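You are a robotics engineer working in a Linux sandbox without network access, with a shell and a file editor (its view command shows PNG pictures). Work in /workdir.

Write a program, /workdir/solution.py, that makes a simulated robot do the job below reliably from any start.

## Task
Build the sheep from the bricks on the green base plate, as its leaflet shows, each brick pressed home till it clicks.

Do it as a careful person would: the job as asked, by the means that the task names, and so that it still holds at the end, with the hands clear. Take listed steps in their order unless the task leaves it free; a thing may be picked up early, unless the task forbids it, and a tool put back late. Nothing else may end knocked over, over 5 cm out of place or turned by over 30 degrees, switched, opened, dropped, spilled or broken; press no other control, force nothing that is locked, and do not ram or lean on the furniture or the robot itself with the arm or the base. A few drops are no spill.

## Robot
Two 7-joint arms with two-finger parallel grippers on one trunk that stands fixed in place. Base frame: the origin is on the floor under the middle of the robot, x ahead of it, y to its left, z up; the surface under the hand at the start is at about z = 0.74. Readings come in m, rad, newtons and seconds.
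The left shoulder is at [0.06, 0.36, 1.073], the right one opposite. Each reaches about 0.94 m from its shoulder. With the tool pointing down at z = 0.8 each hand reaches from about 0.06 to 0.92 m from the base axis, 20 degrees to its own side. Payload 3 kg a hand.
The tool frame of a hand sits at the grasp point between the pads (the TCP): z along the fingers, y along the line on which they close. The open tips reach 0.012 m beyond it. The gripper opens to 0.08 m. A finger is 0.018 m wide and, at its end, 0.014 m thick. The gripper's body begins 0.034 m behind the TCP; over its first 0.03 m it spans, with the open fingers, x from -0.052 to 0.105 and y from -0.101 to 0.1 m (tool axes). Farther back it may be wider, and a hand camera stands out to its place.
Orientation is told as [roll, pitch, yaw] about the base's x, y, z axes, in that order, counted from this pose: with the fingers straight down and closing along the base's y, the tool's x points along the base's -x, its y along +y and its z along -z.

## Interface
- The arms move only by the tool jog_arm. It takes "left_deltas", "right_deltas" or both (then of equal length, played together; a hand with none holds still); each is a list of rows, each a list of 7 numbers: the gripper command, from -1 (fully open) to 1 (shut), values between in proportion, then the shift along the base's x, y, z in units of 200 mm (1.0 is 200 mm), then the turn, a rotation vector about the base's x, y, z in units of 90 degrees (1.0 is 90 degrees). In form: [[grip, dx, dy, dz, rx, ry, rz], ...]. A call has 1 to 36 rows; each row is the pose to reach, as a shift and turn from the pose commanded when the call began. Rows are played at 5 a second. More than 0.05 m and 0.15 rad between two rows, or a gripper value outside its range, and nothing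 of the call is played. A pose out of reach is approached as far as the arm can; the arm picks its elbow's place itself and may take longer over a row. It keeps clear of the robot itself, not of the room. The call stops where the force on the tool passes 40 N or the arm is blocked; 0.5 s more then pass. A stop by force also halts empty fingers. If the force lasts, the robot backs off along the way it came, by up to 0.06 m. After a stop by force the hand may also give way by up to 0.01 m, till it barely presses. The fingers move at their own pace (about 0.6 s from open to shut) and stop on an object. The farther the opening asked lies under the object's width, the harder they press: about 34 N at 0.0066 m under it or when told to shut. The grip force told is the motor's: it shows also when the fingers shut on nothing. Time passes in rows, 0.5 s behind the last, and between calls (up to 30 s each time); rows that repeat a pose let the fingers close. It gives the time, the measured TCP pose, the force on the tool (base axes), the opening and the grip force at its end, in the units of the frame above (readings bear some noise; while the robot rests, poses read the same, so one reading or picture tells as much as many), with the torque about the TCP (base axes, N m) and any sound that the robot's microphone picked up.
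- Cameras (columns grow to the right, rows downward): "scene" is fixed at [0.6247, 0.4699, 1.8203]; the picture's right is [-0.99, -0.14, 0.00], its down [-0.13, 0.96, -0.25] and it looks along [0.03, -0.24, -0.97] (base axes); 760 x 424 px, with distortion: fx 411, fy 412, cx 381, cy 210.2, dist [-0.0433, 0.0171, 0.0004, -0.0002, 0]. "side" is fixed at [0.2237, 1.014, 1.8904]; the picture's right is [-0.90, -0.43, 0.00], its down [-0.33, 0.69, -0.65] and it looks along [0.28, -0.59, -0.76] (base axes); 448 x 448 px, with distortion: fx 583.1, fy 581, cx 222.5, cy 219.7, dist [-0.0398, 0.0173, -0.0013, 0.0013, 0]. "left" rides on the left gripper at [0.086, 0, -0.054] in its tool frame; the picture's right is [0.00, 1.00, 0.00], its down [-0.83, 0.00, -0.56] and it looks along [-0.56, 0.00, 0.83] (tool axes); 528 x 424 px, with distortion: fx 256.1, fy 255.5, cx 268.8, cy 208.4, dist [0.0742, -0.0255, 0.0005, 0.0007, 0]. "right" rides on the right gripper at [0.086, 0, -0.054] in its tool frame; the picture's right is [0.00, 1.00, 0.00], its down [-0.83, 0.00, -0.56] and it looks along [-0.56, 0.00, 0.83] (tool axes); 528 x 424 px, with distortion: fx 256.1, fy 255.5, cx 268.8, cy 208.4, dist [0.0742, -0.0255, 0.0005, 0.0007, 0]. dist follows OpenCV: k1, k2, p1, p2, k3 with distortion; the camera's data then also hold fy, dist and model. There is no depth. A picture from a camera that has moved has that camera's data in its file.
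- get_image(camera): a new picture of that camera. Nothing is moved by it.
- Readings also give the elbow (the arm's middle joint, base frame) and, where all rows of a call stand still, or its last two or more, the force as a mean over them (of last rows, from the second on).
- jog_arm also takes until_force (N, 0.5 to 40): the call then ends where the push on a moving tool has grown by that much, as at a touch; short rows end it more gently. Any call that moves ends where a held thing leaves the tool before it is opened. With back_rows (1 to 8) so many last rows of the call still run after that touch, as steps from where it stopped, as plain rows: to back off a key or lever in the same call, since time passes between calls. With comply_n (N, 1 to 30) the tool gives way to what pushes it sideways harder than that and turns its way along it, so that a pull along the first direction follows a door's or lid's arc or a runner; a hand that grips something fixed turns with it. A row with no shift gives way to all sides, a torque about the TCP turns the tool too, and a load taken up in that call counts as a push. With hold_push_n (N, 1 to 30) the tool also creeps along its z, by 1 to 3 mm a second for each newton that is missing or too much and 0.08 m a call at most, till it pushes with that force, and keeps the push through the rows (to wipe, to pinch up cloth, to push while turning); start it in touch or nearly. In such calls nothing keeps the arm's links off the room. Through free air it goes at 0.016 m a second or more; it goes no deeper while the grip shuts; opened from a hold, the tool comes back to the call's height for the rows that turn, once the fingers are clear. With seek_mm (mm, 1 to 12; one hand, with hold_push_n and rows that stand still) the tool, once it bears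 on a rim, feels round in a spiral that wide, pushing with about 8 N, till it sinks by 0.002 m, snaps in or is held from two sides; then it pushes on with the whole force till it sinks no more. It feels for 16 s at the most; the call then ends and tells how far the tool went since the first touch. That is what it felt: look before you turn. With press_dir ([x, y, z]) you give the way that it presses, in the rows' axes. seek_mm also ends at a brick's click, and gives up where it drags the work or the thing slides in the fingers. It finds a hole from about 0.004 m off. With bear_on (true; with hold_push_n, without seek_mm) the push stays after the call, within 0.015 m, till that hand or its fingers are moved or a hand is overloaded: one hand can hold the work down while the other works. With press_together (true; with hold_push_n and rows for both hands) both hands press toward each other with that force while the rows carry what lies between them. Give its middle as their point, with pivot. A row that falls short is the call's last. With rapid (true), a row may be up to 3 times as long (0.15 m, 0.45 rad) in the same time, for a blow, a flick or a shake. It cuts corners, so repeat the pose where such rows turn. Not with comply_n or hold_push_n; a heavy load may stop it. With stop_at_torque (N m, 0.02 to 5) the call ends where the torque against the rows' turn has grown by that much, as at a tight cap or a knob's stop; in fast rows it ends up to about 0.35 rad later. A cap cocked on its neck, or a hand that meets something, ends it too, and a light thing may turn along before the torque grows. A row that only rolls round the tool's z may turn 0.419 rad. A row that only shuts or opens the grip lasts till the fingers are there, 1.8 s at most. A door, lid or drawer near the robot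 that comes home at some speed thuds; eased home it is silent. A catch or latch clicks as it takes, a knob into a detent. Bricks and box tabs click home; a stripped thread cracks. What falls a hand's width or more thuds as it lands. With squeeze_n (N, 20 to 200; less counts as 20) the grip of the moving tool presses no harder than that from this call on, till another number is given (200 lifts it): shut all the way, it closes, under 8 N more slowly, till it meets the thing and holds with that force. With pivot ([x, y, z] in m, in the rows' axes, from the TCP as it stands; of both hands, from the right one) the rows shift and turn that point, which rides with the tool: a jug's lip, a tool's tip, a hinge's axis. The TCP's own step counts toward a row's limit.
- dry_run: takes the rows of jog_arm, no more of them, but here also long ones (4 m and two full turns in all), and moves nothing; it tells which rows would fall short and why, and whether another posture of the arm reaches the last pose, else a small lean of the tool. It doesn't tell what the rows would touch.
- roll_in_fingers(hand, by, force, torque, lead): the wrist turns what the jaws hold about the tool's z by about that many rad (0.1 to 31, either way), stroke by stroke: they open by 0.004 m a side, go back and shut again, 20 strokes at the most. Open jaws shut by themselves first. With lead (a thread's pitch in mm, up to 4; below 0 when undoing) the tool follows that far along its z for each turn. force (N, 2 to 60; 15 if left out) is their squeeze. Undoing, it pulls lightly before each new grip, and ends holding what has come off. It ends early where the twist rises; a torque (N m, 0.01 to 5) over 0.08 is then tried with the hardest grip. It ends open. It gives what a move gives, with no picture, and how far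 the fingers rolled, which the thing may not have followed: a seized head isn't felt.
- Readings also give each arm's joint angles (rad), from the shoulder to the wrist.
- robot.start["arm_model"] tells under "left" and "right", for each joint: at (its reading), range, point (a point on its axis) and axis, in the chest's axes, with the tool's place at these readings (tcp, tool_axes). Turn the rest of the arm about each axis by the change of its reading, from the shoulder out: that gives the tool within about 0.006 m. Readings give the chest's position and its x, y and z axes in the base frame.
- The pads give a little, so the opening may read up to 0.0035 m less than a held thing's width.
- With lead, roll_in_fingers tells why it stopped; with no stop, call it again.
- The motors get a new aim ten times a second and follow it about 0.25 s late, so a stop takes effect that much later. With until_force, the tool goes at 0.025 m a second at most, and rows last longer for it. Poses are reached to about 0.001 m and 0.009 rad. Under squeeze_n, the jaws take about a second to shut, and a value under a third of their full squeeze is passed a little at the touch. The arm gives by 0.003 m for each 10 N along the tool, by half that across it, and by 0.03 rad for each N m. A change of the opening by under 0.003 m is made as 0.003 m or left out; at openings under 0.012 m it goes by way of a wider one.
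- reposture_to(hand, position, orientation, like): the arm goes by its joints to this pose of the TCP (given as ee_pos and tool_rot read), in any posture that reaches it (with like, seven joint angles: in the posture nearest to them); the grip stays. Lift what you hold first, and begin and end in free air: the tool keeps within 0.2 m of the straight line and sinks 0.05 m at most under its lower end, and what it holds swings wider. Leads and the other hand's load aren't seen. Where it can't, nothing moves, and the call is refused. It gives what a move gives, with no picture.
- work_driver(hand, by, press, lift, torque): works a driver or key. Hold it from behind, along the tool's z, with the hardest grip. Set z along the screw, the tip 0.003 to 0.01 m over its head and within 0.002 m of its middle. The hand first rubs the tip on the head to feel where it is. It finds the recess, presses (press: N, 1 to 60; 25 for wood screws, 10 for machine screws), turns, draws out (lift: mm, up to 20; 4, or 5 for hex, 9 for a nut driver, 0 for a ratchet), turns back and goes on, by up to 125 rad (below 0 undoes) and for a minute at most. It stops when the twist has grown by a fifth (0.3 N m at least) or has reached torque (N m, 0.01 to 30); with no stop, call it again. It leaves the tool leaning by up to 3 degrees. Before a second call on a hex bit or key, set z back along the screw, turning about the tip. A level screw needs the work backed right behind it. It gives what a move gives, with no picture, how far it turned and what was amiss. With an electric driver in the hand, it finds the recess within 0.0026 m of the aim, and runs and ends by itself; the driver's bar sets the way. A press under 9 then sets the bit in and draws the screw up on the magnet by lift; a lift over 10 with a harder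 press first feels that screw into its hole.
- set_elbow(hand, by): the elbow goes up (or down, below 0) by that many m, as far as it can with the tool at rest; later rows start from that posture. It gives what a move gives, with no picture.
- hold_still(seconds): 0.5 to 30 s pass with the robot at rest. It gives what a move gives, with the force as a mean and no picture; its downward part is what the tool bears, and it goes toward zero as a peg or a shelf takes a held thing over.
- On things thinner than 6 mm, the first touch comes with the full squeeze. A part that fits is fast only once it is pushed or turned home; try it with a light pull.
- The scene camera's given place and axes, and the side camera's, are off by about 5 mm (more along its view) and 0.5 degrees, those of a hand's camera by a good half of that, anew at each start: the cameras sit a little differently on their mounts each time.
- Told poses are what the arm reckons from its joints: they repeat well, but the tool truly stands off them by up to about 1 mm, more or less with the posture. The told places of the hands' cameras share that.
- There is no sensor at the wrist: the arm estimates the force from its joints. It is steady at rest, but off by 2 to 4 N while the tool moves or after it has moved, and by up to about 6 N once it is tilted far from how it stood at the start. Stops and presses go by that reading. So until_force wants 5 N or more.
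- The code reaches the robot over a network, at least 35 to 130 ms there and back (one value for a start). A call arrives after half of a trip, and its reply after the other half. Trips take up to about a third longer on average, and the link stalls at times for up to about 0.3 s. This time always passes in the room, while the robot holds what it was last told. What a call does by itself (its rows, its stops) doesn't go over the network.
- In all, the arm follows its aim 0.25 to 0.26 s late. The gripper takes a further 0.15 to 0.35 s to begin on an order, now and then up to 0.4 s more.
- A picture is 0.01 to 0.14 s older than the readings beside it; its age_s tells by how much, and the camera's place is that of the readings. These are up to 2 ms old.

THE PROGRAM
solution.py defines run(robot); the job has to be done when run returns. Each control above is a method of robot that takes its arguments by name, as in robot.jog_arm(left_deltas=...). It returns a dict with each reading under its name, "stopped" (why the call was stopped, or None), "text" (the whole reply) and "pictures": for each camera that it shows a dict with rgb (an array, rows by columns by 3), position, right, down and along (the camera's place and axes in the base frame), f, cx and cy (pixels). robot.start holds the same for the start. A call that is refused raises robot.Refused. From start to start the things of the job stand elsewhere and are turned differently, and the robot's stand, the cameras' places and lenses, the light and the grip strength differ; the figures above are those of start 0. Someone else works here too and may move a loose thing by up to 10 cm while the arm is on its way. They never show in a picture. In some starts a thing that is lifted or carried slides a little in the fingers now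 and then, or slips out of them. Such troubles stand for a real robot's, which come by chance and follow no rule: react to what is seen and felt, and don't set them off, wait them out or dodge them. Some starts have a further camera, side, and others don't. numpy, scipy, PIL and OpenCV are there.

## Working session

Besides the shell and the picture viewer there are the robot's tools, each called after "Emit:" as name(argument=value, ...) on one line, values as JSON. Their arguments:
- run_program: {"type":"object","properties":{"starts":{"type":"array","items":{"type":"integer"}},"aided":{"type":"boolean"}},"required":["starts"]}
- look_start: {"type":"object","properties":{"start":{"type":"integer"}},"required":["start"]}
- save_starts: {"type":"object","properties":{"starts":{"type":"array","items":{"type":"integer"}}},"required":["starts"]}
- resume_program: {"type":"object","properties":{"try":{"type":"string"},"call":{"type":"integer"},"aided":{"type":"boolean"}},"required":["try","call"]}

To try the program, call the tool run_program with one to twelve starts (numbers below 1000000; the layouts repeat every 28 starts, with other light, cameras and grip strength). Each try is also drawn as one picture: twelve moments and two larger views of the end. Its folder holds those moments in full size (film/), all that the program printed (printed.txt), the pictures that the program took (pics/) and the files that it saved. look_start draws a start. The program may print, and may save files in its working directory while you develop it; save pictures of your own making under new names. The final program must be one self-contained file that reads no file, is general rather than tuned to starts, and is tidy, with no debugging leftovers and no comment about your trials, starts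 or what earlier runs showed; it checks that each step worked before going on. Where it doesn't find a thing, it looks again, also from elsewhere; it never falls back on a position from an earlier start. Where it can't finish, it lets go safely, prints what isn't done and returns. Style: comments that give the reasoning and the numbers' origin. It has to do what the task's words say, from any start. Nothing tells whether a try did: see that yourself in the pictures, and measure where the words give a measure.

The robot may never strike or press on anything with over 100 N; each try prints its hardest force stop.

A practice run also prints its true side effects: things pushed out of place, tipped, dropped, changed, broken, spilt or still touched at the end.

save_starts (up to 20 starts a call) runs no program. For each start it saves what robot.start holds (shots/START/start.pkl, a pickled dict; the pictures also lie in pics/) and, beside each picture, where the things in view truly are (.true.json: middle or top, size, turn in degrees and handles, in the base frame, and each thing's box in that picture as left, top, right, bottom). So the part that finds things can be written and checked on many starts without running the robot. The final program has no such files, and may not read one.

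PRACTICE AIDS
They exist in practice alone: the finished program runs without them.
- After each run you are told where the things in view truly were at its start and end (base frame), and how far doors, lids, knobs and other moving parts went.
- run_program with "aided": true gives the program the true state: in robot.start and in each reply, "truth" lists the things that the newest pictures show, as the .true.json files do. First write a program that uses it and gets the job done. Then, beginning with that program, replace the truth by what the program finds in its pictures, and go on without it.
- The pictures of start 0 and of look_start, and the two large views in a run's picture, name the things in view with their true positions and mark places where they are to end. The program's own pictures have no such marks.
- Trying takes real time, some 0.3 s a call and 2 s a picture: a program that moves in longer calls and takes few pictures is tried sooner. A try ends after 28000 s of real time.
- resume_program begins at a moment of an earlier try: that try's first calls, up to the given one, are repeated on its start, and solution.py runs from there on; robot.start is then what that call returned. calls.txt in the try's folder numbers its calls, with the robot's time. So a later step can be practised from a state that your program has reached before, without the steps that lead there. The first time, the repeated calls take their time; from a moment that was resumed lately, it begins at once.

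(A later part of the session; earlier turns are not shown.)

```bash
cd /workdir && cat src/c_hand.py src/d_find.py
```

```text
# ----------------------------------------------------------------------------
# Moving a hand. Its pose is (x, y, z, yaw, tilt): the jaws always stay level,
# and a tilt above 0 swings the camera up, so that it looks more steeply down.
# ----------------------------------------------------------------------------

UP = np.array([0, 0, 1.0, 0, 0])
JAW_ROOM = 0.008  # the jaws open this much wider than a brick


class Snag(Exception):
    """Something went otherwise than planned, so the step must be begun afresh."""


class Stopped(Snag):
    """The hand has met something."""


class OutOfReach(Snag):
    """The arm has fallen short of a pose."""


class Lost(Snag):
    """A brick has come to lie near a spot, in some unknown way."""

    def __init__(self, step, spot):
        super().__init__(f"the {step.name} has fallen")
        self.step, self.spot = step, spot


def tool_frame(pose):
    return flat(*pose[:4]) @ frame(turn=(0, pose[4], 0)) @ np.diag([-1.0, 1, -1, 1])


def pose_of(tool):
    yaw = np.arctan2(-tool[0, 1], tool[1, 1])
    forward = tool[0, 2] * np.cos(yaw) + tool[1, 2] * np.sin(yaw)
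    return np.array([*tool[:3, 3], yaw, np.arctan2(-forward, -tool[2, 2])])


def pose_bringing(held, target):
    """The hand's pose that brings a brick, held thus in the tool's frame, to the target."""
    pose = pose_of(target @ inverse(held))
    pose[:3] += target[:3, 3] - (tool_frame(pose) @ held)[:3, 3]
    return pose


def jaw_width(shape, held):
    """The width of a brick between the jaws, as held in the tool's frame."""
    return shape.size[np.abs(held[1, :3]).argmax()]


def squared(shape, lying):
    """How a brick is held, in the tool's frame, once the jaws have shut on it as it
    lay: they turn it till its walls are flat on the pads, and centre it."""
    line = lying[1, :3]
    axis = np.abs(line).argmax()
    wall = lying[:3, :3] @ (line * ((1, 1, 0) if shape.form == "round" and axis < 2 else np.eye(3)[axis]))
    turn = np.cross(wall, (0, 1, 0))
    held = frame(turn=turn * np.arctan2(np.linalg.norm(turn), wall[1]) / max(np.linalg.norm(turn), 1e-9)) @ lying
    held[1, 3] -= apply(held, shape.middle)[1]
    return held


def is_near(pose, other, shift, turn):
    return (np.abs(pose - other) < [shift] * 3 + [turn] * 2).all()


def between(start, goal, count):
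    """Even steps from start to goal, without the start."""
    return np.linspace(start, goal, int(np.ceil(max(count, 1))) + 1)[1:]


class Hand:
    """One arm with its gripper and camera. While it holds a brick, load is that
    brick's step and held its pose in the tool's frame."""

    def __init__(self, robot, side):
        self.robot, self.side = robot, side
        model = robot.start["arm_model"][side]
        self.shoulder = np.add(model["point"][0], robot.start["chest position"])
        # The last joint turns 164 degrees either way from this yaw (counted from
        # the direction in which the arm points).
        self.middle_yaw = np.mean(model["range"][6]) * np.sign(model["axis"][6][2])
        self.sounds, self.load, self.held, self.unreached = [], None, None, []
        self.note(robot.start)
        self.aim, self.commanded, self.asked_opening = self.pose, self.tool, self.opening
        self.mount = inverse(self.tool) @ told_camera(robot.start["pictures"][side])
        self.calibrated = self.levelled = False

    def note(self, reply):
        turn = Rotation.from_euler("xyz", reply[f"{self.side}_tool_rot"]).as_rotvec()
        self.tool = frame(reply[f"{self.side}_ee_pos"], turn) @ tool_frame(np.zeros(5))
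        self.pose = self.unwound(pose_of(self.tool))
        self.opening = reply[f"{self.side}_opening"]
        self.upper_arm_roll = reply[f"{self.side}_joint angles"][2]
        self.force = np.array(reply[f"{self.side}_contact_force"])
        self.sounds += re.findall("click|pop", str(reply.get("heard", "")))

    def polar(self, pose):
        """A pose as (radius, bearing, z, twist, tilt) about the shoulder; the twist
        tells how far the wrist stands from the middle of its range."""
        x, y = pose[:2] - self.shoulder[:2]
        bearing = np.arctan2(y, x)
        return np.array([np.hypot(x, y), bearing, pose[2],
                         wrap(pose[3] - bearing - self.middle_yaw), pose[4]])

    def from_polar(self, polar):
        radius, bearing, z, twist, tilt = polar
        x, y = self.shoulder[:2] + radius * np.array([np.cos(bearing), np.sin(bearing)])
        return np.array([x, y, z, bearing + self.middle_yaw + twist, tilt])

    def unwound(self, pose):
        """The same pose with its yaw counted as the wrist must turn to get there."""
        return self.from_polar(self.polar(pose))

    def reaches(self, pose, spare=0.0):
        """Whether the arm can take a pose. By its model the wrist's joint lies 0.207 m
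        behind the tool and 0.088 m aside, and gets 0.2 to 0.719 m from the shoulder."""
        axis = tool_frame(pose)[:3, 2]
        back = self.shoulder - (pose[:3] - 0.207 * axis)
        aside = back - axis * (back @ axis)
        stretch = np.linalg.norm(back - 0.088 * aside / np.linalg.norm(aside))
        _, bearing, _, twist, _ = self.polar(pose)
        return (0.215 + spare < stretch < 0.712 - spare and abs(twist) < 2.6 - 5 * spare
                # The wrist can't bend the fingers far back toward the shoulder.
                and axis[0] * np.cos(bearing) + axis[1] * np.sin(bearing) > -0.5
                and not any(is_near(self.unwound(pose), other, 0.02, 0.15) for other in self.unreached))

    def play(self, poses, **options):
        """Run through poses and come to rest at the last; raises Snag if stopped."""
        grip = float(np.clip(1 - 2 * self.asked_opening / FULL_OPENING, -1, 1))
        # 16 rows turn by less than half a turn, so their rotation vectors never wrap.
        for first in range(0, len(poses), 16):
            part, back = poses[first:first + 16], inverse(self.commanded)
            # The interface counts in units of 0.2 m and 90 degrees.
            rows = [[grip, *(pose[:3] - self.commanded[:3, 3]) / 0.2,
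                     *rotvec(tool_frame(pose) @ back) / (np.pi / 2)] for pose in [*part, part[-1]]]
            reply = self.robot.jog_arm(**{f"{self.side}_deltas": rows}, **options)
            self.note(reply)
            short = next((key for key in reply if "out of reach" in key), None)
            trouble = reply["stopped"] or short
            self.aim = self.pose if trouble else part[-1]
            self.commanded = self.tool if trouble else tool_frame(self.aim)
            # The pads give by about 1 mm; jaws that have shut farther have lost their brick.
            if self.load and ("left the tool" in str(trouble)
                              or self.opening < jaw_width(self.load.shape, self.held) - 0.004):
                step, self.load = self.load, None
                raise Lost(step, self.pose[:3])
            if trouble:
                raise (OutOfReach if short else Stopped)(f"the {self.side} arm stopped: {trouble}")

    def sweep(self, poses):
        """Run through poses in free air. Left to itself the arm lets its elbow wander
        round, and in the end jams its shoulder; so the elbow is set upright on the way."""
        for first in range(0, len(poses), 16):
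            self.play(poses[first:first + 16])
            if abs(self.upper_arm_roll) > 0.4:
                self.note(self.robot.set_elbow(hand=self.side, by=0.2))

    def move(self, goal, stride=0.04, **options):
        """Go straight to a pose."""
        way = self.unwound(goal) - self.aim
        count = max(np.linalg.norm(way[:3]) / stride, np.linalg.norm(way[3:]) / 0.12)
        self.play(between(self.aim, self.aim + way, count), **options)

    def set_opening(self, opening):
        self.asked_opening = opening
        self.play([self.aim] * 3)

    def lower(self, goal):
        """Go down to a pose, or till something is touched."""
        with contextlib.suppress(Stopped):
            self.move(goal, 0.004, until_force=12)

    def release(self):
        """Open the jaws just enough to come off the brick."""
        self.load = None
        self.set_opening(min(self.opening + JAW_ROOM, FULL_OPENING))

    def look(self):
        picture = self.robot.get_image(camera=self.side)["pictures"][self.side]
        if not self.calibrated and self.opening > FULL_OPENING - 0.002:
            mount, quality = fit_mount(View(picture, self.tool, self.mount, self.opening), self.opening)
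            if quality > 0.6:
                self.mount, self.calibrated = mount, True
        view = View(picture, self.tool, self.mount, self.opening)
        if self.load:
            view.carried = [self.load.shape.hull.moved(self.tool @ self.held)]
        return view

    def points(self):
        """Points all over the hand and what it holds, in the tool's frame."""
        points = hand_points(round(max(self.opening, self.asked_opening), 3))
        if self.load:
            points = np.vstack([points, apply(self.held, self.load.shape.hull.surface(0.006))])
        return points


# ----------------------------------------------------------------------------
# Finding bricks in a picture
# ----------------------------------------------------------------------------

# Colours that can't be told apart pixel by pixel go together.
FAMILIES = (("red",), ("yellow",), ("black", "white"))


def silhouette(view, bodies, grow=0):
    """The pixels that convex bodies cover, each given by its corners."""
    mask = np.zeros(view.image.shape[:2], np.uint8)
    for corners in bodies:
        local = apply(inverse(view.camera), corners)
        if local[:, 2].min() > 0.005:
            ring = cv2.convexHull(np.clip(view.pixels(local), -2000, 2000).astype(np.float32))
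            cv2.fillConvexPoly(mask, np.round(ring * 16).astype(np.int32), 1, shift=4)
    return grown(mask, grow)


def grown(mask, by):
    kernel = cv2.getStructuringElement(cv2.MORPH_ELLIPSE, (2 * abs(by) + 1,) * 2)
    return (cv2.dilate if by > 0 else cv2.erode)(mask.astype(np.uint8), kernel) > 0


class Colours:
    """A picture's pixels sorted by colour.

    Light and colour cast change from picture to picture, so each pixel is held
    against the table round it, in logarithms: its lightness, blue against red, and
    green against both. A shadow changes the first alone. On the blue-grey table,
    white and black read about -0.3 in blue, wood -0.8, red and yellow -1.5. In green,
    red reads -0.55, yellow +0.35 and the base plate +0.7.
    """

    def __init__(self, view, hidden, likely_table):
        red, green, blue = np.log(cv2.GaussianBlur(view.image, (0, 0), 0.7) + 6).transpose(2, 0, 1)
        shades = np.dstack([(red + green + blue) / 3, blue - red, green - (red + blue) / 2])
        sample = likely_table & ~hidden
        usual = np.median(shades[sample if sample.sum() > 2000 else ~hidden], axis=0)
        coarse, shown = shades[::4, ::4], ~hidden[::4, ::4]
        table = usual
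        for _ in range(3):
            off = coarse - table
            near = shown & (np.hypot(off[..., 1], off[..., 2]) < 0.12) & (np.abs(off[..., 0]) < 0.5)
            weight = near.astype(np.float32)
            total = cv2.GaussianBlur(coarse * weight[..., None], (0, 0), 8) + 0.01 * usual
            table = total / (cv2.GaussianBlur(weight, (0, 0), 8) + 0.01)[..., None]
        off = shades - cv2.resize(table, tuple(view.size))
        self.light, blue, green = off.transpose(2, 0, 1)
        thing = (np.hypot(blue, green) > 0.16) | (self.light > 0.45) | (self.light < -0.68)
        self.table = ~thing & ~hidden
        thing &= ~hidden
        grey, dark = (blue > -0.6) & (np.abs(green) < 0.3), self.light < -0.55
        self.masks = {"red": thing & (blue < -0.85) & (green < -0.28), "green": thing & (green > 0.3) & (blue > -0.85),
                      "yellow": thing & (blue < -0.95) & (green > 0.08), "black": thing & grey & dark,
                      "white": thing & grey & ~dark & (np.abs(green) < 0.08)}
        self.hidden = hidden

    def bare_share(self, outline):
        """How much of an outline shows bare table."""
        core = grown(outline, -1)
        return (core & self.table).sum() / max(core.sum(), 1)

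    def prevails(self, colour, outline):
        """Whether a brick is of this colour. Glare whitens up to half of a black one."""
        core = grown(outline, -1) & ~self.hidden
        return (core & self.masks[colour]).sum() > (0.62 if colour == "white" else 0.35) * core.sum()


class Brick:
    """A brick as seen lying loose. Its distance tells from how far it was
    seen; it is doubtful once a closer look has failed to show it."""

    def __init__(self, kind, pose, distance=np.inf):
        self.kind, self.shape, self.pose = kind, SHAPES[kind[1]], pose
        self.distance, self.doubtful = distance, False
        self.place, self.hull = apply(pose, self.shape.middle), self.shape.hull.moved(pose)
        # A stray is one that doesn't stand on the table, studs up.
        self.stray = pose[2, 2] < 0.995 or pose[2, 3] > TABLE + 0.004

    def outline(self, view, grow=0):
        return silhouette(view, [apply(self.pose, body) for body in self.shape.outlines], grow)

    def overlaps(self, other):
        return any((np.abs(apply(inverse(a.pose), b.place)[:2]) < a.shape.half + 0.004).all()
                   for a, b in ((self, other), (other, self)))


def middle_of(blob):
    return np.argwhere(blob).mean(axis=0)[::-1]


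def rough_poses(view, shape, merit, middle):
    """Poses of a shape whose outlines gather the most merit from the pixels near
    the middle of a blob, with that merit. A slope gets one for each quarter turn."""
    start = view.on_level(middle, TABLE + shape.height / 2)[0]
    pixel = np.linalg.norm(start - view.eye) / view.focal[0]
    # Worked at 1.5 mm a pixel at the finest.
    scale = min(1.0, pixel / 0.0015)
    half = int((np.linalg.norm(shape.half) + 0.08) / pixel * scale)
    window = cv2.warpAffine(merit, np.c_[np.eye(2) * scale, half - middle * scale], (2 * half,) * 2)

    def settled(pose):
        """Slide the outline that the shape has at a pose to where it gathers most."""
        corners = (view.project(apply(pose, shape.hull.corners)) - middle) * scale
        low = np.floor(corners.min(axis=0))
        size = np.ceil(corners.max(axis=0) - low).astype(int) + 1
        if size.max() >= 2 * half:
            return -np.inf, pose
        stencil = np.zeros(size[::-1], np.float32)
        ring = cv2.convexHull((corners - low).astype(np.float32))
        cv2.fillConvexPoly(stencil, np.round(ring * 16).astype(np.int32), 1.0, shift=4)
        _, gain, _, at = cv2.minMaxLoc(cv2.matchTemplate(window, stencil, cv2.TM_CCORR))
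        before, after = view.on_level(middle + np.array([low, np.subtract(at, half)]) / scale
                                      + (corners.mean(axis=0) - low) / scale, start[2])
        return gain / scale ** 2, slid(pose, *(after - before)[:2], 0)

    guesses = [settled(flat(*start[:2], TABLE, yaw)) for yaw in np.arange(0, shape.period - 0.01, np.radians(10))]
    sectors = 4 if shape.form == "slope" else 1
    best = [max(guesses[k * len(guesses) // sectors:(k + 1) * len(guesses) // sectors], key=lambda guess: guess[0])
            for k in range(sectors)]
    # Seen from near by, an outline changes as it slides, so it is drawn anew.
    return [settled(settled(pose)[1]) for _, pose in best]


def best_brick(view, colours, blob, family):
    """The brick that best explains a blob, by its outline and by its edges."""
    area, guesses = blob.sum(), []
    for kind in KINDS:
        own = blob & colours.masks[kind[0]]
        if kind[0] in family and own.sum() > 0.15 * area:
            # Glare whitens a black slope and shade blackens a white wall, so the
            # family's other colour counts too. Bare table counts against.
            merit = (0.7 * blob + 0.3 * own - 1.0 * colours.table - 0.05).astype(np.float32)
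            guesses += [(gain / area, kind, pose)
                        for gain, pose in rough_poses(view, SHAPES[kind[1]], merit, middle_of(blob))]
    best, best_score, most = None, 0, max((guess[0] for guess in guesses), default=0)
    for gain, kind, pose in guesses:
        if gain < most - 0.15:
            continue
        shape = SHAPES[kind[1]]
        turn = np.pi / 4 if shape.form == "round" else 0.18
        pose, quality = fit_on_table(view, shape.model, pose, 0.004, turn)
        brick = Brick(kind, pose, np.linalg.norm(pose[:3, 3] - view.eye))
        outline = brick.outline(view)
        bare = colours.bare_share(outline)
        score = quality + (outline & blob).sum() / area - 2 * bare
        brick.quality, brick.score = quality, score  #DEV
        if quality > GOOD_FIT and bare < 0.15 and colours.prevails(kind[0], outline) and score > best_score:
            best, best_score = brick, score
    return best


def stands_free(view, colours, brick, explained):
    """Whether a brick is seen whole, and with nothing round it but the table and other
    bricks. That tells it from one in print, and from a piece of something else."""
    outline = brick.outline(view)
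    ring = grown(outline, 7) & ~grown(outline, 3) & ~colours.hidden
    brick.more = round((ring & ~explained & colours.masks[brick.kind[0]]).sum() / max(ring.sum(), 1), 2)  #DEV
    brick.ring = round((ring & (colours.table | explained)).sum() / max(ring.sum(), 1), 2)  #DEV
    return (view.inside(view.project(brick.hull.corners), 7).all()
            and (outline & colours.hidden).sum() < 0.04 * outline.sum()
            and (ring & colours.table).sum() > 0.4 * ring.sum()
            and (ring & (colours.table | explained)).sum() > 0.88 * ring.sum())


def find_bricks(view, colours, known):
    """The bricks in a picture, leaving out blobs that lie within the known pixels."""
    found = []
    for family in FAMILIES:
        rest = np.any([colours.masks[colour] for colour in family], axis=0)
        # A blob of several bricks gives them up one by one.
        for _ in range(3):
            count, labels = cv2.connectedComponents(grown(grown(rest, -2), 2).astype(np.uint8))
            rest = np.zeros_like(rest)
            for blob in (labels == k for k in range(1, count)):
                distance = np.linalg.norm(view.on_level(middle_of(blob), TABLE)[0] - view.eye)
                area = (blob & ~known).sum() * (distance / view.focal[0]) ** 2
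                # The smallest brick shows 5 square cm, and a few together 150.
                if distance > 0.7 or not 0.00025 < area < 0.015:
                    continue
                brick = best_brick(view, colours, blob, family)
                if brick:
                    found.append(brick)
                    rest |= blob & ~brick.outline(view, 2)
    explained = np.any([known, *(brick.outline(view, 2) for brick in found)], axis=0)
    return [brick for brick in found if stands_free(view, colours, brick, explained)]


def fit_plate(view, colours, model, pose, shift=0.006, turn=0.05):
    """Refine the pose of the base plate with what is built on it; None if it isn't there.
    Its studs also match a row off, so its outline must fit the green as well."""
    pose, quality = fit_on_table(view, model, pose, shift, turn, view.carried)
    outline = silhouette(view, [apply(pose, BASE.hull.corners)])
    shown = outline & ~colours.hidden & ~silhouette(view, [apply(pose, s.corners) for s in model.solids[1:]], 3)
    green = colours.masks["green"]
    within, beside = (green & shown).sum(), (green & grown(outline, 16) & ~grown(outline, 3)).sum()
    fit_plate.stats = (round(quality, 2), round(colours.bare_share(shown), 3), round(within / max(shown.sum(), 1), 2), round(beside / max(within, 1), 3))  #DEV
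    fits = colours.bare_share(shown) < 0.03 and within > 0.5 * shown.sum() and beside < 0.02 * within
    return pose if fits and quality > POOR_FIT else None


def find_plate(view, colours, model, yaw):
    """The pose of the base plate with what is built on it, or None. Of the two ways
    round that it can be taken, the one nearer to the given yaw is."""
    green = grown(grown(colours.masks["green"], -2), 2)
    merit = (green - 1.0 * colours.table - 0.05).astype(np.float32)
    count, labels = cv2.connectedComponents(grown(green, 12).astype(np.uint8))
    for blob in sorted((green & (labels == k) for k in range(1, count)), key=np.sum, reverse=True):
        for _, pose in rough_poses(view, BASE, merit, middle_of(blob)) if blob.sum() > 800 else ():
            pose = slid(pose, 0, 0, yaw + wrap(yaw_of(pose) - yaw, np.pi) - yaw_of(pose))
            pose = fit_plate(view, colours, model, pose, turn=0.1)
            if pose is not None and view.inside(view.project(apply(pose, BASE.hull.corners))).all():
                return pose
    return None
```

```bash
cd /workdir && cat src/e_table.py src/f_plan.py src/f_stray.py
```

```text
# ----------------------------------------------------------------------------
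# What is known of the table
# ----------------------------------------------------------------------------

CELL = 0.005
MAP_CORNER, MAP_SIZE = np.array([0.1, -0.9]), np.array([220, 420])
MAP_SPOTS = np.dstack([*(np.indices(MAP_SIZE) * CELL + MAP_CORNER[:, None, None]),
                       np.full(MAP_SIZE, TABLE)])
# Till more is known, the stretch right before the robot is taken for table.
AHEAD = (np.abs(MAP_SPOTS[..., :2] - (0.52, 0.1)) < (0.2, 0.5)).all(axis=-1)
LOW_THING = 0.04  # the height allowed for whatever else lies about
NEAR = 0.3        # within this distance a picture shows the studs even of a black brick


def cells_of(points):
    index = np.clip(np.round((points[..., :2] - MAP_CORNER) / CELL), 0, MAP_SIZE - 1).astype(int)
    return index[..., 0], index[..., 1]


class Obstacles:
    """Bodies and a map of heights that the hand must stay above."""

    def __init__(self, solids, heights):
        self.solids, self.heights = solids, heights

    def lift_needed(self, points, margin):
        """How far the points must rise to be clear; 0 if they are."""
        return max(0.0, (self.heights[cells_of(points)] - points[:, 2]).max(),
                   *(solid.lift_needed(points, margin) for solid in self.solids))


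class Table:
    """The loose bricks, the base plate with the count of bricks built on it, and
    a map of where nothing else stands."""

    def __init__(self):
        self.bricks, self.plate, self.built = [], None, 0
        # The sheep is built with its head to the robot's right, as near as may be,
        # which leaves the yellow brick's seat on the near side.
        self.heading = -np.pi / 2
        self.clear, self.top = np.zeros((2, *MAP_SIZE), bool)
        self.heights = np.full(MAP_SIZE, TABLE + LOW_THING)

    def sheep(self, count):
        """The bodies of the plate and of the first count bricks on it."""
        if self.plate is None:
            return []
        return [BASE.hull.moved(self.plate),
                *(step.shape.hull.moved(self.plate @ step.seat) for step in SHEEP[:count])]

    def obstacles(self, built=None, bricks=None):
        """What stands on the table, or will with so much built and these bricks loose."""
        loose = [brick.hull for brick in (self.bricks if bricks is None else bricks)]
        return Obstacles(self.sheep(self.built if built is None else built) + loose, self.heights)

    def colours(self, view, solids):
        """A picture's colours, without the pixels of the hand and of these bodies."""
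        hidden = silhouette(view, [solid.corners for solid in view.fingers + view.carried + solids], 4)
        pixels = np.indices(view.size[::-1] // 4)[::-1].reshape(2, -1).T * 4
        spots = view.on_level(pixels, TABLE)
        likely = (AHEAD | (self.heights == TABLE))[cells_of(spots)]
        likely = cv2.resize(likely.reshape(view.size[::-1] // 4).astype(np.uint8), tuple(view.size)) > 0
        things = silhouette(view, [solid.corners for solid in self.obstacles().solids])
        return Colours(view, hidden, likely & ~things)

    def seek_plate(self, view):
        """Look for the plate anywhere in a picture; tells whether it was found."""
        plate = find_plate(view, self.colours(view, []), BUILT[self.built], self.heading)
        if plate is not None:
            self.plate, self.heading = plate, yaw_of(plate)
        return plate is not None

    def track_plate(self, view):
        """Follow the plate's small shifts in a picture, which needn't show all of it."""
        plate = fit_plate(view, self.colours(view, []), BUILT[self.built], self.plate)
        trace('plate', *fit_plate.stats)  #DEV
        if plate is None:
            raise Snag("the base plate isn't where it was")
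        self.plate, self.heading = plate, yaw_of(plate)

    def absorb(self, view):
        """Bring all up to date with a picture."""
        colours = self.colours(view, self.sheep(self.built)[1:])
        if self.plate is None or colours.bare_share(silhouette(view, [self.sheep(0)[0].corners])) > 0.15:
            if self.seek_plate(view):
                colours = self.colours(view, self.sheep(self.built)[1:])
        known = silhouette(view, [solid.corners for solid in self.sheep(self.built)], 2)
        self.bricks = [brick for brick in self.bricks if not view.inside(view.project(brick.place), 8)
                       or colours.bare_share(brick.outline(view)) < 0.3]
        for brick in self.bricks:
            if brick.distance < 0.8 * np.linalg.norm(brick.place - view.eye):
                known |= brick.outline(view, 3)
        for new in find_bricks(view, colours, known):
            rivals = [old for old in self.bricks if old.overlaps(new)]
            if all(new.distance < 1.25 * old.distance for old in rivals):
                self.bricks = [old for old in self.bricks if old not in rivals] + [new]
        self.map(view, colours)
        on_table = grown(self.top, 8) & (self.heights <= TABLE + LOW_THING)
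        self.bricks = [brick for brick in self.bricks if on_table[cells_of(brick.place)]]

    def map(self, view, colours):
        """Mark bare table as clear, and also the ground under what is known from near by."""
        known = self.obstacles(0, [brick for brick in self.bricks if brick.distance < NEAR])
        free = grown(colours.table, -1) | silhouette(view, [solid.corners for solid in known.solids], 3)
        local = apply(inverse(view.camera), MAP_SPOTS)
        pixels = view.pixels(local)
        seen = view.inside(pixels) & (local[..., 2] > 0) & (np.linalg.norm(local, axis=-1) < 0.7)
        column, row = np.round(pixels[seen]).astype(int).T
        self.clear[seen] |= free[row, column]
        # Floor and walls can look like the table, but they don't join up with it.
        _, labels = cv2.connectedComponents(grown(self.clear, -2).astype(np.uint8))
        self.top = grown(np.isin(labels, labels[AHEAD & (labels > 0)]), 2)
        # A thing wider than 0.2 m at the back is a card or the wall. A card leans back
        # by 30 degrees, so a ramp a little steeper than 60 degrees covers it.
        taken = grown(grown(~self.top, -1), 1)
        at_back = taken & np.maximum.accumulate(self.top, axis=0) & (MAP_SPOTS[..., 0] > 0.6)
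        wide = cv2.blur(at_back.astype(np.float32), (41, 7)) > 0.9
        wide = at_back & (cv2.dilate(wide.astype(np.uint8), np.ones((7, 41))) > 0)
        depth = np.cumsum(np.maximum.accumulate(wide, axis=0), axis=0) * CELL
        tall = cv2.dilate(depth * np.tan(np.radians(62)), np.ones((3, 9)))
        self.heights = TABLE + np.maximum(LOW_THING * grown(taken, 1), tall)

    def free_spots(self):
        """Spots for laying a brick down, and the room round each."""
        taken = (self.heights > TABLE).astype(np.uint8)
        for solid in self.obstacles(built=0).solids:
            cv2.fillConvexPoly(taken, cv2.convexHull(np.int32(cells_of(solid.corners))[::-1].T.copy()), 1)
        room = cv2.distanceTransform(1 - taken, cv2.DIST_L2, 5) * CELL
        return MAP_SPOTS[::4, ::4].reshape(-1, 3), room[::4, ::4].ravel()


# ----------------------------------------------------------------------------
# Choosing grasps, places and ways
# ----------------------------------------------------------------------------

HOVER = 0.05        # a brick is looked at from this far above its grasp
MARGINS = (0.008, 0.0015)  # the room wished for round the hand, and the least that will do
LAYING_TILTS = np.radians([-25, 52])  # beyond these the hand's body meets the table before the tips


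def grip_height(wall, tilt):
    """How high the tool stands over the foot of a wall that it grips. On a low one the
    tips go as deep as is safe; on a brick's they clear the studs beside its seat."""
    tips = 0.0009 if wall < 2 * LAYER else 0.0065
    return tips + TIP * np.cos(tilt) + 0.009 * abs(np.sin(tilt))


class Grasp:
    """A hand's pose round a brick, and how the brick will be held once the jaws shut.
    A brick that looks the same when turned can be counted as lying turned so."""

    def __init__(self, hand, brick, pose, turn=0.0):
        self.hand, self.brick, self.pose = hand, brick, hand.unwound(pose)
        self.lying = brick.pose @ flat(0, 0, 0, turn)
        self.held = squared(brick.shape, inverse(tool_frame(pose)) @ self.lying)
        self.width = jaw_width(brick.shape, self.held)
        across = 2 * np.abs((brick.hull.corners - pose[:3]) @ tool_frame(pose)[:3, 1]).max()
        self.opening = round(min(across + JAW_ROOM, FULL_OPENING), 3)
        self.fits = across < self.opening - 0.005

    def possible(self, obstacles, margin, spare=0.0):
        """Whether the hand gets there, and can see the brick from above first."""
        hover = self.pose + HOVER * UP
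        if not (self.fits and self.hand.reaches(self.pose, spare) and self.hand.reaches(hover, spare)):
            return False
        tool = tool_frame(self.pose)
        hand = apply(tool, hand_points(self.opening))
        # Jaws that shut askew swing the brick round, which needs room as well.
        swung = apply(tool @ self.held, self.brick.shape.hull.surface(0.008)) + (0, 0, 0.001)
        eye = (tool_frame(hover) @ self.hand.mount)[:3, 3]
        sight = between(self.brick.place + (0, 0, 0.025), eye, 12)
        above = apply(tool_frame(hover), hand_points(FULL_OPENING))
        # A stray may touch things already, and was seen well from several sides.
        needed = [hand, above] if self.brick.stray else [hand, above, swung, sight]
        return not (self.brick.hull.lift_needed(apply(tool, HAND_BODY), 0.002)
                    or obstacles.lift_needed(np.vstack(needed), margin))


def seating_grips(step):
    """Ways to hold a brick, as poses of the hand in the plate's frame with it seated.

    The jaws shut across the sheep, where nothing is in their way, and right over
    the studs that take the push, so that it doesn't twist the brick.
    """
    x, y, z = step.studs_under(BUILT[SHEEP.index(step)].studs).mean(axis=0)
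    if step.shape.form == "round":
        # Its seat is close under the sheep's flank, so the hand must lean away.
        return [np.array([x, y, z + grip_height(step.shape.height, tilt), yaw, tilt])
                for yaw, tilt in np.radians([(45, -18), (70, -22), (90, -25)])]
    if step.aside.any() and step.shape.half.min() < 0.009:
        # The fingers are wider than this brick, and must stay off its neighbour.
        x += 0.003 * step.aside[0]
    return [np.array([x, y, z + grip_height(step.shape.height, 0), yaw, 0]) for yaw in (0, np.pi)]


def direct_grasps(hand, table, brick, step):
    """Grasps from which a brick can go straight onto its seat, the handiest first."""
    grasps, sheep = [], table.obstacles(SHEEP.index(step), [])
    for grip in seating_grips(step):
        tool, held = table.plate @ tool_frame(grip), inverse(tool_frame(grip)) @ step.seat
        opened = hand_points(round(jaw_width(step.shape, held) + JAW_ROOM, 3))
        if hand.reaches(pose_of(tool)) and not sheep.lift_needed(apply(tool, opened), MARGINS[1]):
            for turn in np.arange(0, 2 * np.pi - 0.1, step.shape.period):
                pose = pose_of(slid(brick.pose, 0, 0, turn) @ inverse(held))
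                twists = [hand.polar(each)[3] for each in (hand.pose, pose, pose_of(tool))]
                effort = np.abs(np.diff(twists)).sum() + 20 * abs(grip[4])
                grasps.append((effort, Grasp(hand, brick, pose, turn)))
    return [grasp for _, grasp in sorted(grasps, key=lambda pair: pair[0])]


def righting_tilt(held):
    """The hand's tilt at which a held brick has its studs up. One held by its studs
    can't be righted, only toppled, which any strong tilt does."""
    if abs(held[1, 2]) > 0.5:
        return np.pi / 2
    return wrap(np.arctan2(held[0, 2], -held[2, 2]) - 0.5) + 0.5


def jaw_lines(brick):
    """The ways that level jaws can meet two opposite faces of a brick: the hand's
    yaw, the brick's axis between the pads, and how far the faces are from upright."""
    round_one = brick.shape.form == "round"
    normals = [(1 if round_one else round(np.sin(turn)), (np.cos(turn), np.sin(turn), 0))
               for turn in np.radians(np.arange(0, 180, 15 if round_one else 90))]
    for axis, normal in normals + [(2, (0, 0, 1))]:
        x, y, z = brick.pose[:3, :3] @ normal
        if abs(z) < 0.65:
            yield from ((np.arctan2(-x, y) + half_turn, axis, abs(z)) for half_turn in (0, np.pi))


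def fetching_grasps(hands, brick):
    """Any grasps that will do to move a brick, the plainest first. A tilt gains reach,
    and so do a grip on the near end and jaws set askew, in line with the arm. A brick
    that has fallen over is taken with the hand leaning against the way it must turn."""
    grasps = []
    tilts = np.radians([0, 15, 25, 35, 45, 52] + [-15, -25] * brick.stray)
    askews = np.radians([0, 16, -16] + [8, -8, 25, -25] * (not brick.stray))
    for (yaw, axis, slant), along in itertools.product(jaw_lines(brick), (0, -1, 1)):
        body, ahead = brick.shape.between_walls(axis).moved(brick.pose), np.array([np.cos(yaw), np.sin(yaw), 0])
        offset = np.ptp(body.corners @ ahead) / 2 - 0.012
        if along and offset < 0.005:
            continue
        x, y, _ = body.corners.mean(axis=0) + along * offset * ahead
        foot, top = body.heights_at(x, y)
        foot = max(foot, top - 0.03)
        for hand, tilt, askew, higher in itertools.product(hands, tilts, askews, [0] + [0.001, 0.005] * brick.stray):
            pose = np.array([x, y, foot + higher + grip_height(top - foot, tilt), yaw + askew, tilt])
            if higher < top - foot - 0.005 and hand.reaches(pose):
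                grasp = Grasp(hand, brick, pose)
                righting = righting_tilt(grasp.held)
                effort = (abs(tilt) + 3 * abs(askew) + 2 * slant + 10 * abs(along) * offset + 50 * higher
                          + 3 * abs(righting - np.clip(righting, *LAYING_TILTS)) + 3 * (axis == 2)
                          + 0.8 * (brick.shape.form == "slope" and axis == 0) + 0.2 * hands.index(hand)
                          + 0.05 * abs(hand.polar(pose)[3] - hand.polar(hand.pose)[3]))
                grasps.append((effort, grasp))
    return [grasp for _, grasp in sorted(grasps, key=lambda pair: pair[0])]


def first_possible(grasps, obstacles):
    """The first of the grasps that has room to spare, else the first that just fits."""
    return next((grasp for margin in MARGINS for grasp in grasps if grasp.possible(obstacles, margin)), None)


def laying_pose(hand, spot, yaw):
    """The hand's pose for letting its brick go over a spot, as low as both can get and
    with the brick as nearly upright; and the brick's pose then."""
    righting = righting_tilt(hand.held)
    tilt = np.clip(righting, *LAYING_TILTS)
    if righting > tilt + 0.5:
        # Too far over to fall upright: the hand leans on, though that lifts the brick.
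        tilt = min(righting, np.radians(85))
    tool = tool_frame([0, 0, 0, yaw, tilt])
    brick = Brick(hand.load.kind, tool @ hand.held)
    lowest = min(brick.hull.corners[:, 2].min(), apply(tool, hand_points(FULL_OPENING))[:, 2].min() - 0.0008)
    pose = np.array([*(spot - brick.place)[:2], TABLE - lowest, yaw, tilt])
    return pose, Brick(brick.kind, tool_frame(pose) @ hand.held)


def resting_place(hand, builder, table):
    """A spot and the hand's yaw for laying its brick down, if possible so that the
    builder can take it from there to its seat."""
    step, obstacles = hand.load, table.obstacles()
    later = table.obstacles(SHEEP.index(step))
    opened = hand_points(round(min(hand.opening + 2 * JAW_ROOM, FULL_OPENING), 3))
    spots, room = table.free_spots()
    # A brick that is let go leaning falls over and needs room for that.
    level_pose, laid = laying_pose(hand, spots[0], 0)
    room = room - np.linalg.norm(step.shape.half) - 0.02 * laid.stray
    effort = np.linalg.norm(spots - hand.pose[:3], axis=1) - 5 * np.minimum(room, 0.04)
    makeshift = None
    for spot in spots[[index for index in np.argsort(effort) if room[index] > 0.015]]:
        upright = builder.from_polar(builder.polar(np.array([*spot, 0, 0])) * (1, 1, 1, 0, 0))
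        if not builder.reaches(upright + HOVER * UP, 0.02) and makeshift:
            continue
        yaws = hand.pose[3] + np.radians([0, 30, -30, 60, -60, 90, -90])
        if level_pose[4] > LAYING_TILTS[1]:
            # Leaning that far, the hand must point away from its shoulder.
            yaws = [hand.polar(np.array([*spot, 0, 0]))[1] + np.pi]
        for yaw in yaws:
            pose, laid = laying_pose(hand, spot, yaw)
            if (hand.reaches(pose, 0.02) and hand.reaches(pose + HOVER * UP, 0.02)
                    and not obstacles.lift_needed(apply(tool_frame(pose + 0.0005 * UP), opened), MARGINS[0])):
                makeshift = makeshift or (spot, yaw)
                if laid.stray or any(grasp.possible(later, MARGINS[0], 0.02)
                                     for grasp in direct_grasps(builder, table, laid, step)):
                    return spot, yaw
    if not makeshift:
        raise Snag(f"there is no room to lay the {step.name} down")
    return makeshift


def vantage(hand, table, spot, distance, yaws=None, tilt=np.radians(25)):
    """A pose from which the hand's camera looks down on a spot, or as nearly as it can."""
    obstacles, bearing = table.obstacles(), hand.polar(np.array([*spot, 0, 0]))[1]
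    outward = np.array([np.cos(bearing), np.sin(bearing), 0])
    for short, farther, yaw in itertools.product(
            (0, 0.05, -0.05, 0.1, 0.15, 0.2, 0.3), (1, 1.3, 1.6), yaws or bearing + np.radians([0, -90, 90])):
        pose = np.array([0, 0, 0, yaw, tilt])
        camera = tool_frame(pose) @ hand.mount
        pose[:3] = spot - short * outward - camera[:3, 3] - distance * farther * camera[:3, 2]
        if hand.reaches(pose, 0.015) and not obstacles.lift_needed(apply(tool_frame(pose), hand.points()), 0.02):
            return pose
    raise Snag("there is no place to look from")


def route(hand, table, goal):
    """Poses over everything from above the hand to above the goal. The arm draws in,
    swings round its shoulder and reaches out again, which keeps it within its range
    and off the cards at the back. Gives the way that stays lowest."""
    obstacles, points = table.obstacles(), hand.points()
    ends = np.array([hand.polar(hand.aim), hand.polar(goal)])
    inner, best = ends[ends[:, 0].argmin()], None
    # A brick is carried low, so that it can't fall far.
    level = ends[:, 2].min() if hand.load else ends[:, 2].max()
    for radius, tilt in [inner[[0, 4]], *((r, inner[4]) for r in (0.7, 0.6, 0.5) if r < inner[0]), (0.42, 0), (0.55, 0)]:
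        corners = np.array([ends[0], *([radius, end[1], 0, end[3], tilt] for end in ends), ends[1]])
        corners[:, 2] = level
        way = [corners[0]]
        for a, b in zip(corners, corners[1:]):
            r, bearing, _, twist, lean = np.abs(b - a)
            count = max(np.hypot(r, bearing * radius) / 0.04, np.hypot(bearing + twist, lean) / 0.12)
            way += list(between(a, b, count)) if count > 0.01 else []
        way = np.array([hand.from_polar(polar) for polar in way[:-1] + [corners[-1]]])
        needed = []
        for pose in way:
            placed = apply(tool_frame(pose), points)
            # 35 mm clear a loose brick, also one that hasn't been seen.
            needed.append(level + max(obstacles.lift_needed(placed, 0.012), TABLE + 0.035 - placed[:, 2].min()))
        needed[0], needed[-1] = max(needed[0], ends[0, 2]), max(needed[-1], ends[1, 2])
        # Each height is reached a row early and kept a row longer, by ramps that a row can climb.
        apart = np.abs(np.subtract.outer(*[range(len(way))] * 2))
        way[:, 2] = (needed - 0.028 * np.maximum(apart - 1, 0)).max(axis=1)
        if all(hand.reaches(pose, -0.005) for pose in way[1:-1]) and (not best or max(needed) < best[0] - 0.03):
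            best = max(needed), way
            if best[0] < ends[:, 2].max() + 0.03:
                break
    if not best:
        raise OutOfReach("there is no way to get there")
    return best[1]


# ----------------------------------------------------------------------------
# Finding a brick that has fallen, however it lies
# ----------------------------------------------------------------------------


def evidence(view, table, colour):
    """A picture marked 1 where it shows a colour that nothing known accounts for,
    and -1 where it shows the table or the base plate."""
    colours = table.colours(view, [])
    family = next(family for family in FAMILIES if colour in family)
    known = [brick.hull for brick in table.bricks if brick.kind[0] in family]
    known += [solid for solid, step in zip(table.sheep(table.built)[1:], SHEEP) if step.kind[0] in family]
    own = np.any([colours.masks[each] for each in family], axis=0)
    own &= ~silhouette(view, [solid.corners for solid in known], 3)
    pixels = np.argwhere(own)
    own[tuple(pixels.T)] = table.top[cells_of(view.on_level(pixels[:, ::-1], TABLE))] if len(pixels) else False
    return grown(grown(own, -1), 1).astype(np.float32) - (colours.table | colours.masks["green"])


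def strange_spot(view, table, colour):
    """Where a picture shows the most of a colour that is unaccounted for, or None."""
    count, labels = cv2.connectedComponents((evidence(view, table, colour) > 0).astype(np.uint8))
    best, most = None, 0.0002  # a third of what the smallest brick shows, in square metres
    for blob in (labels == k for k in range(1, count)):
        spot = view.on_level(middle_of(blob), TABLE + 0.02)[0]
        area = blob.sum() * (np.linalg.norm(spot - view.eye) / view.focal[0]) ** 2
        if area > most:
            best, most = spot, area
    return best


def fallen_brick(views, table, kind, spot):
    return None
```

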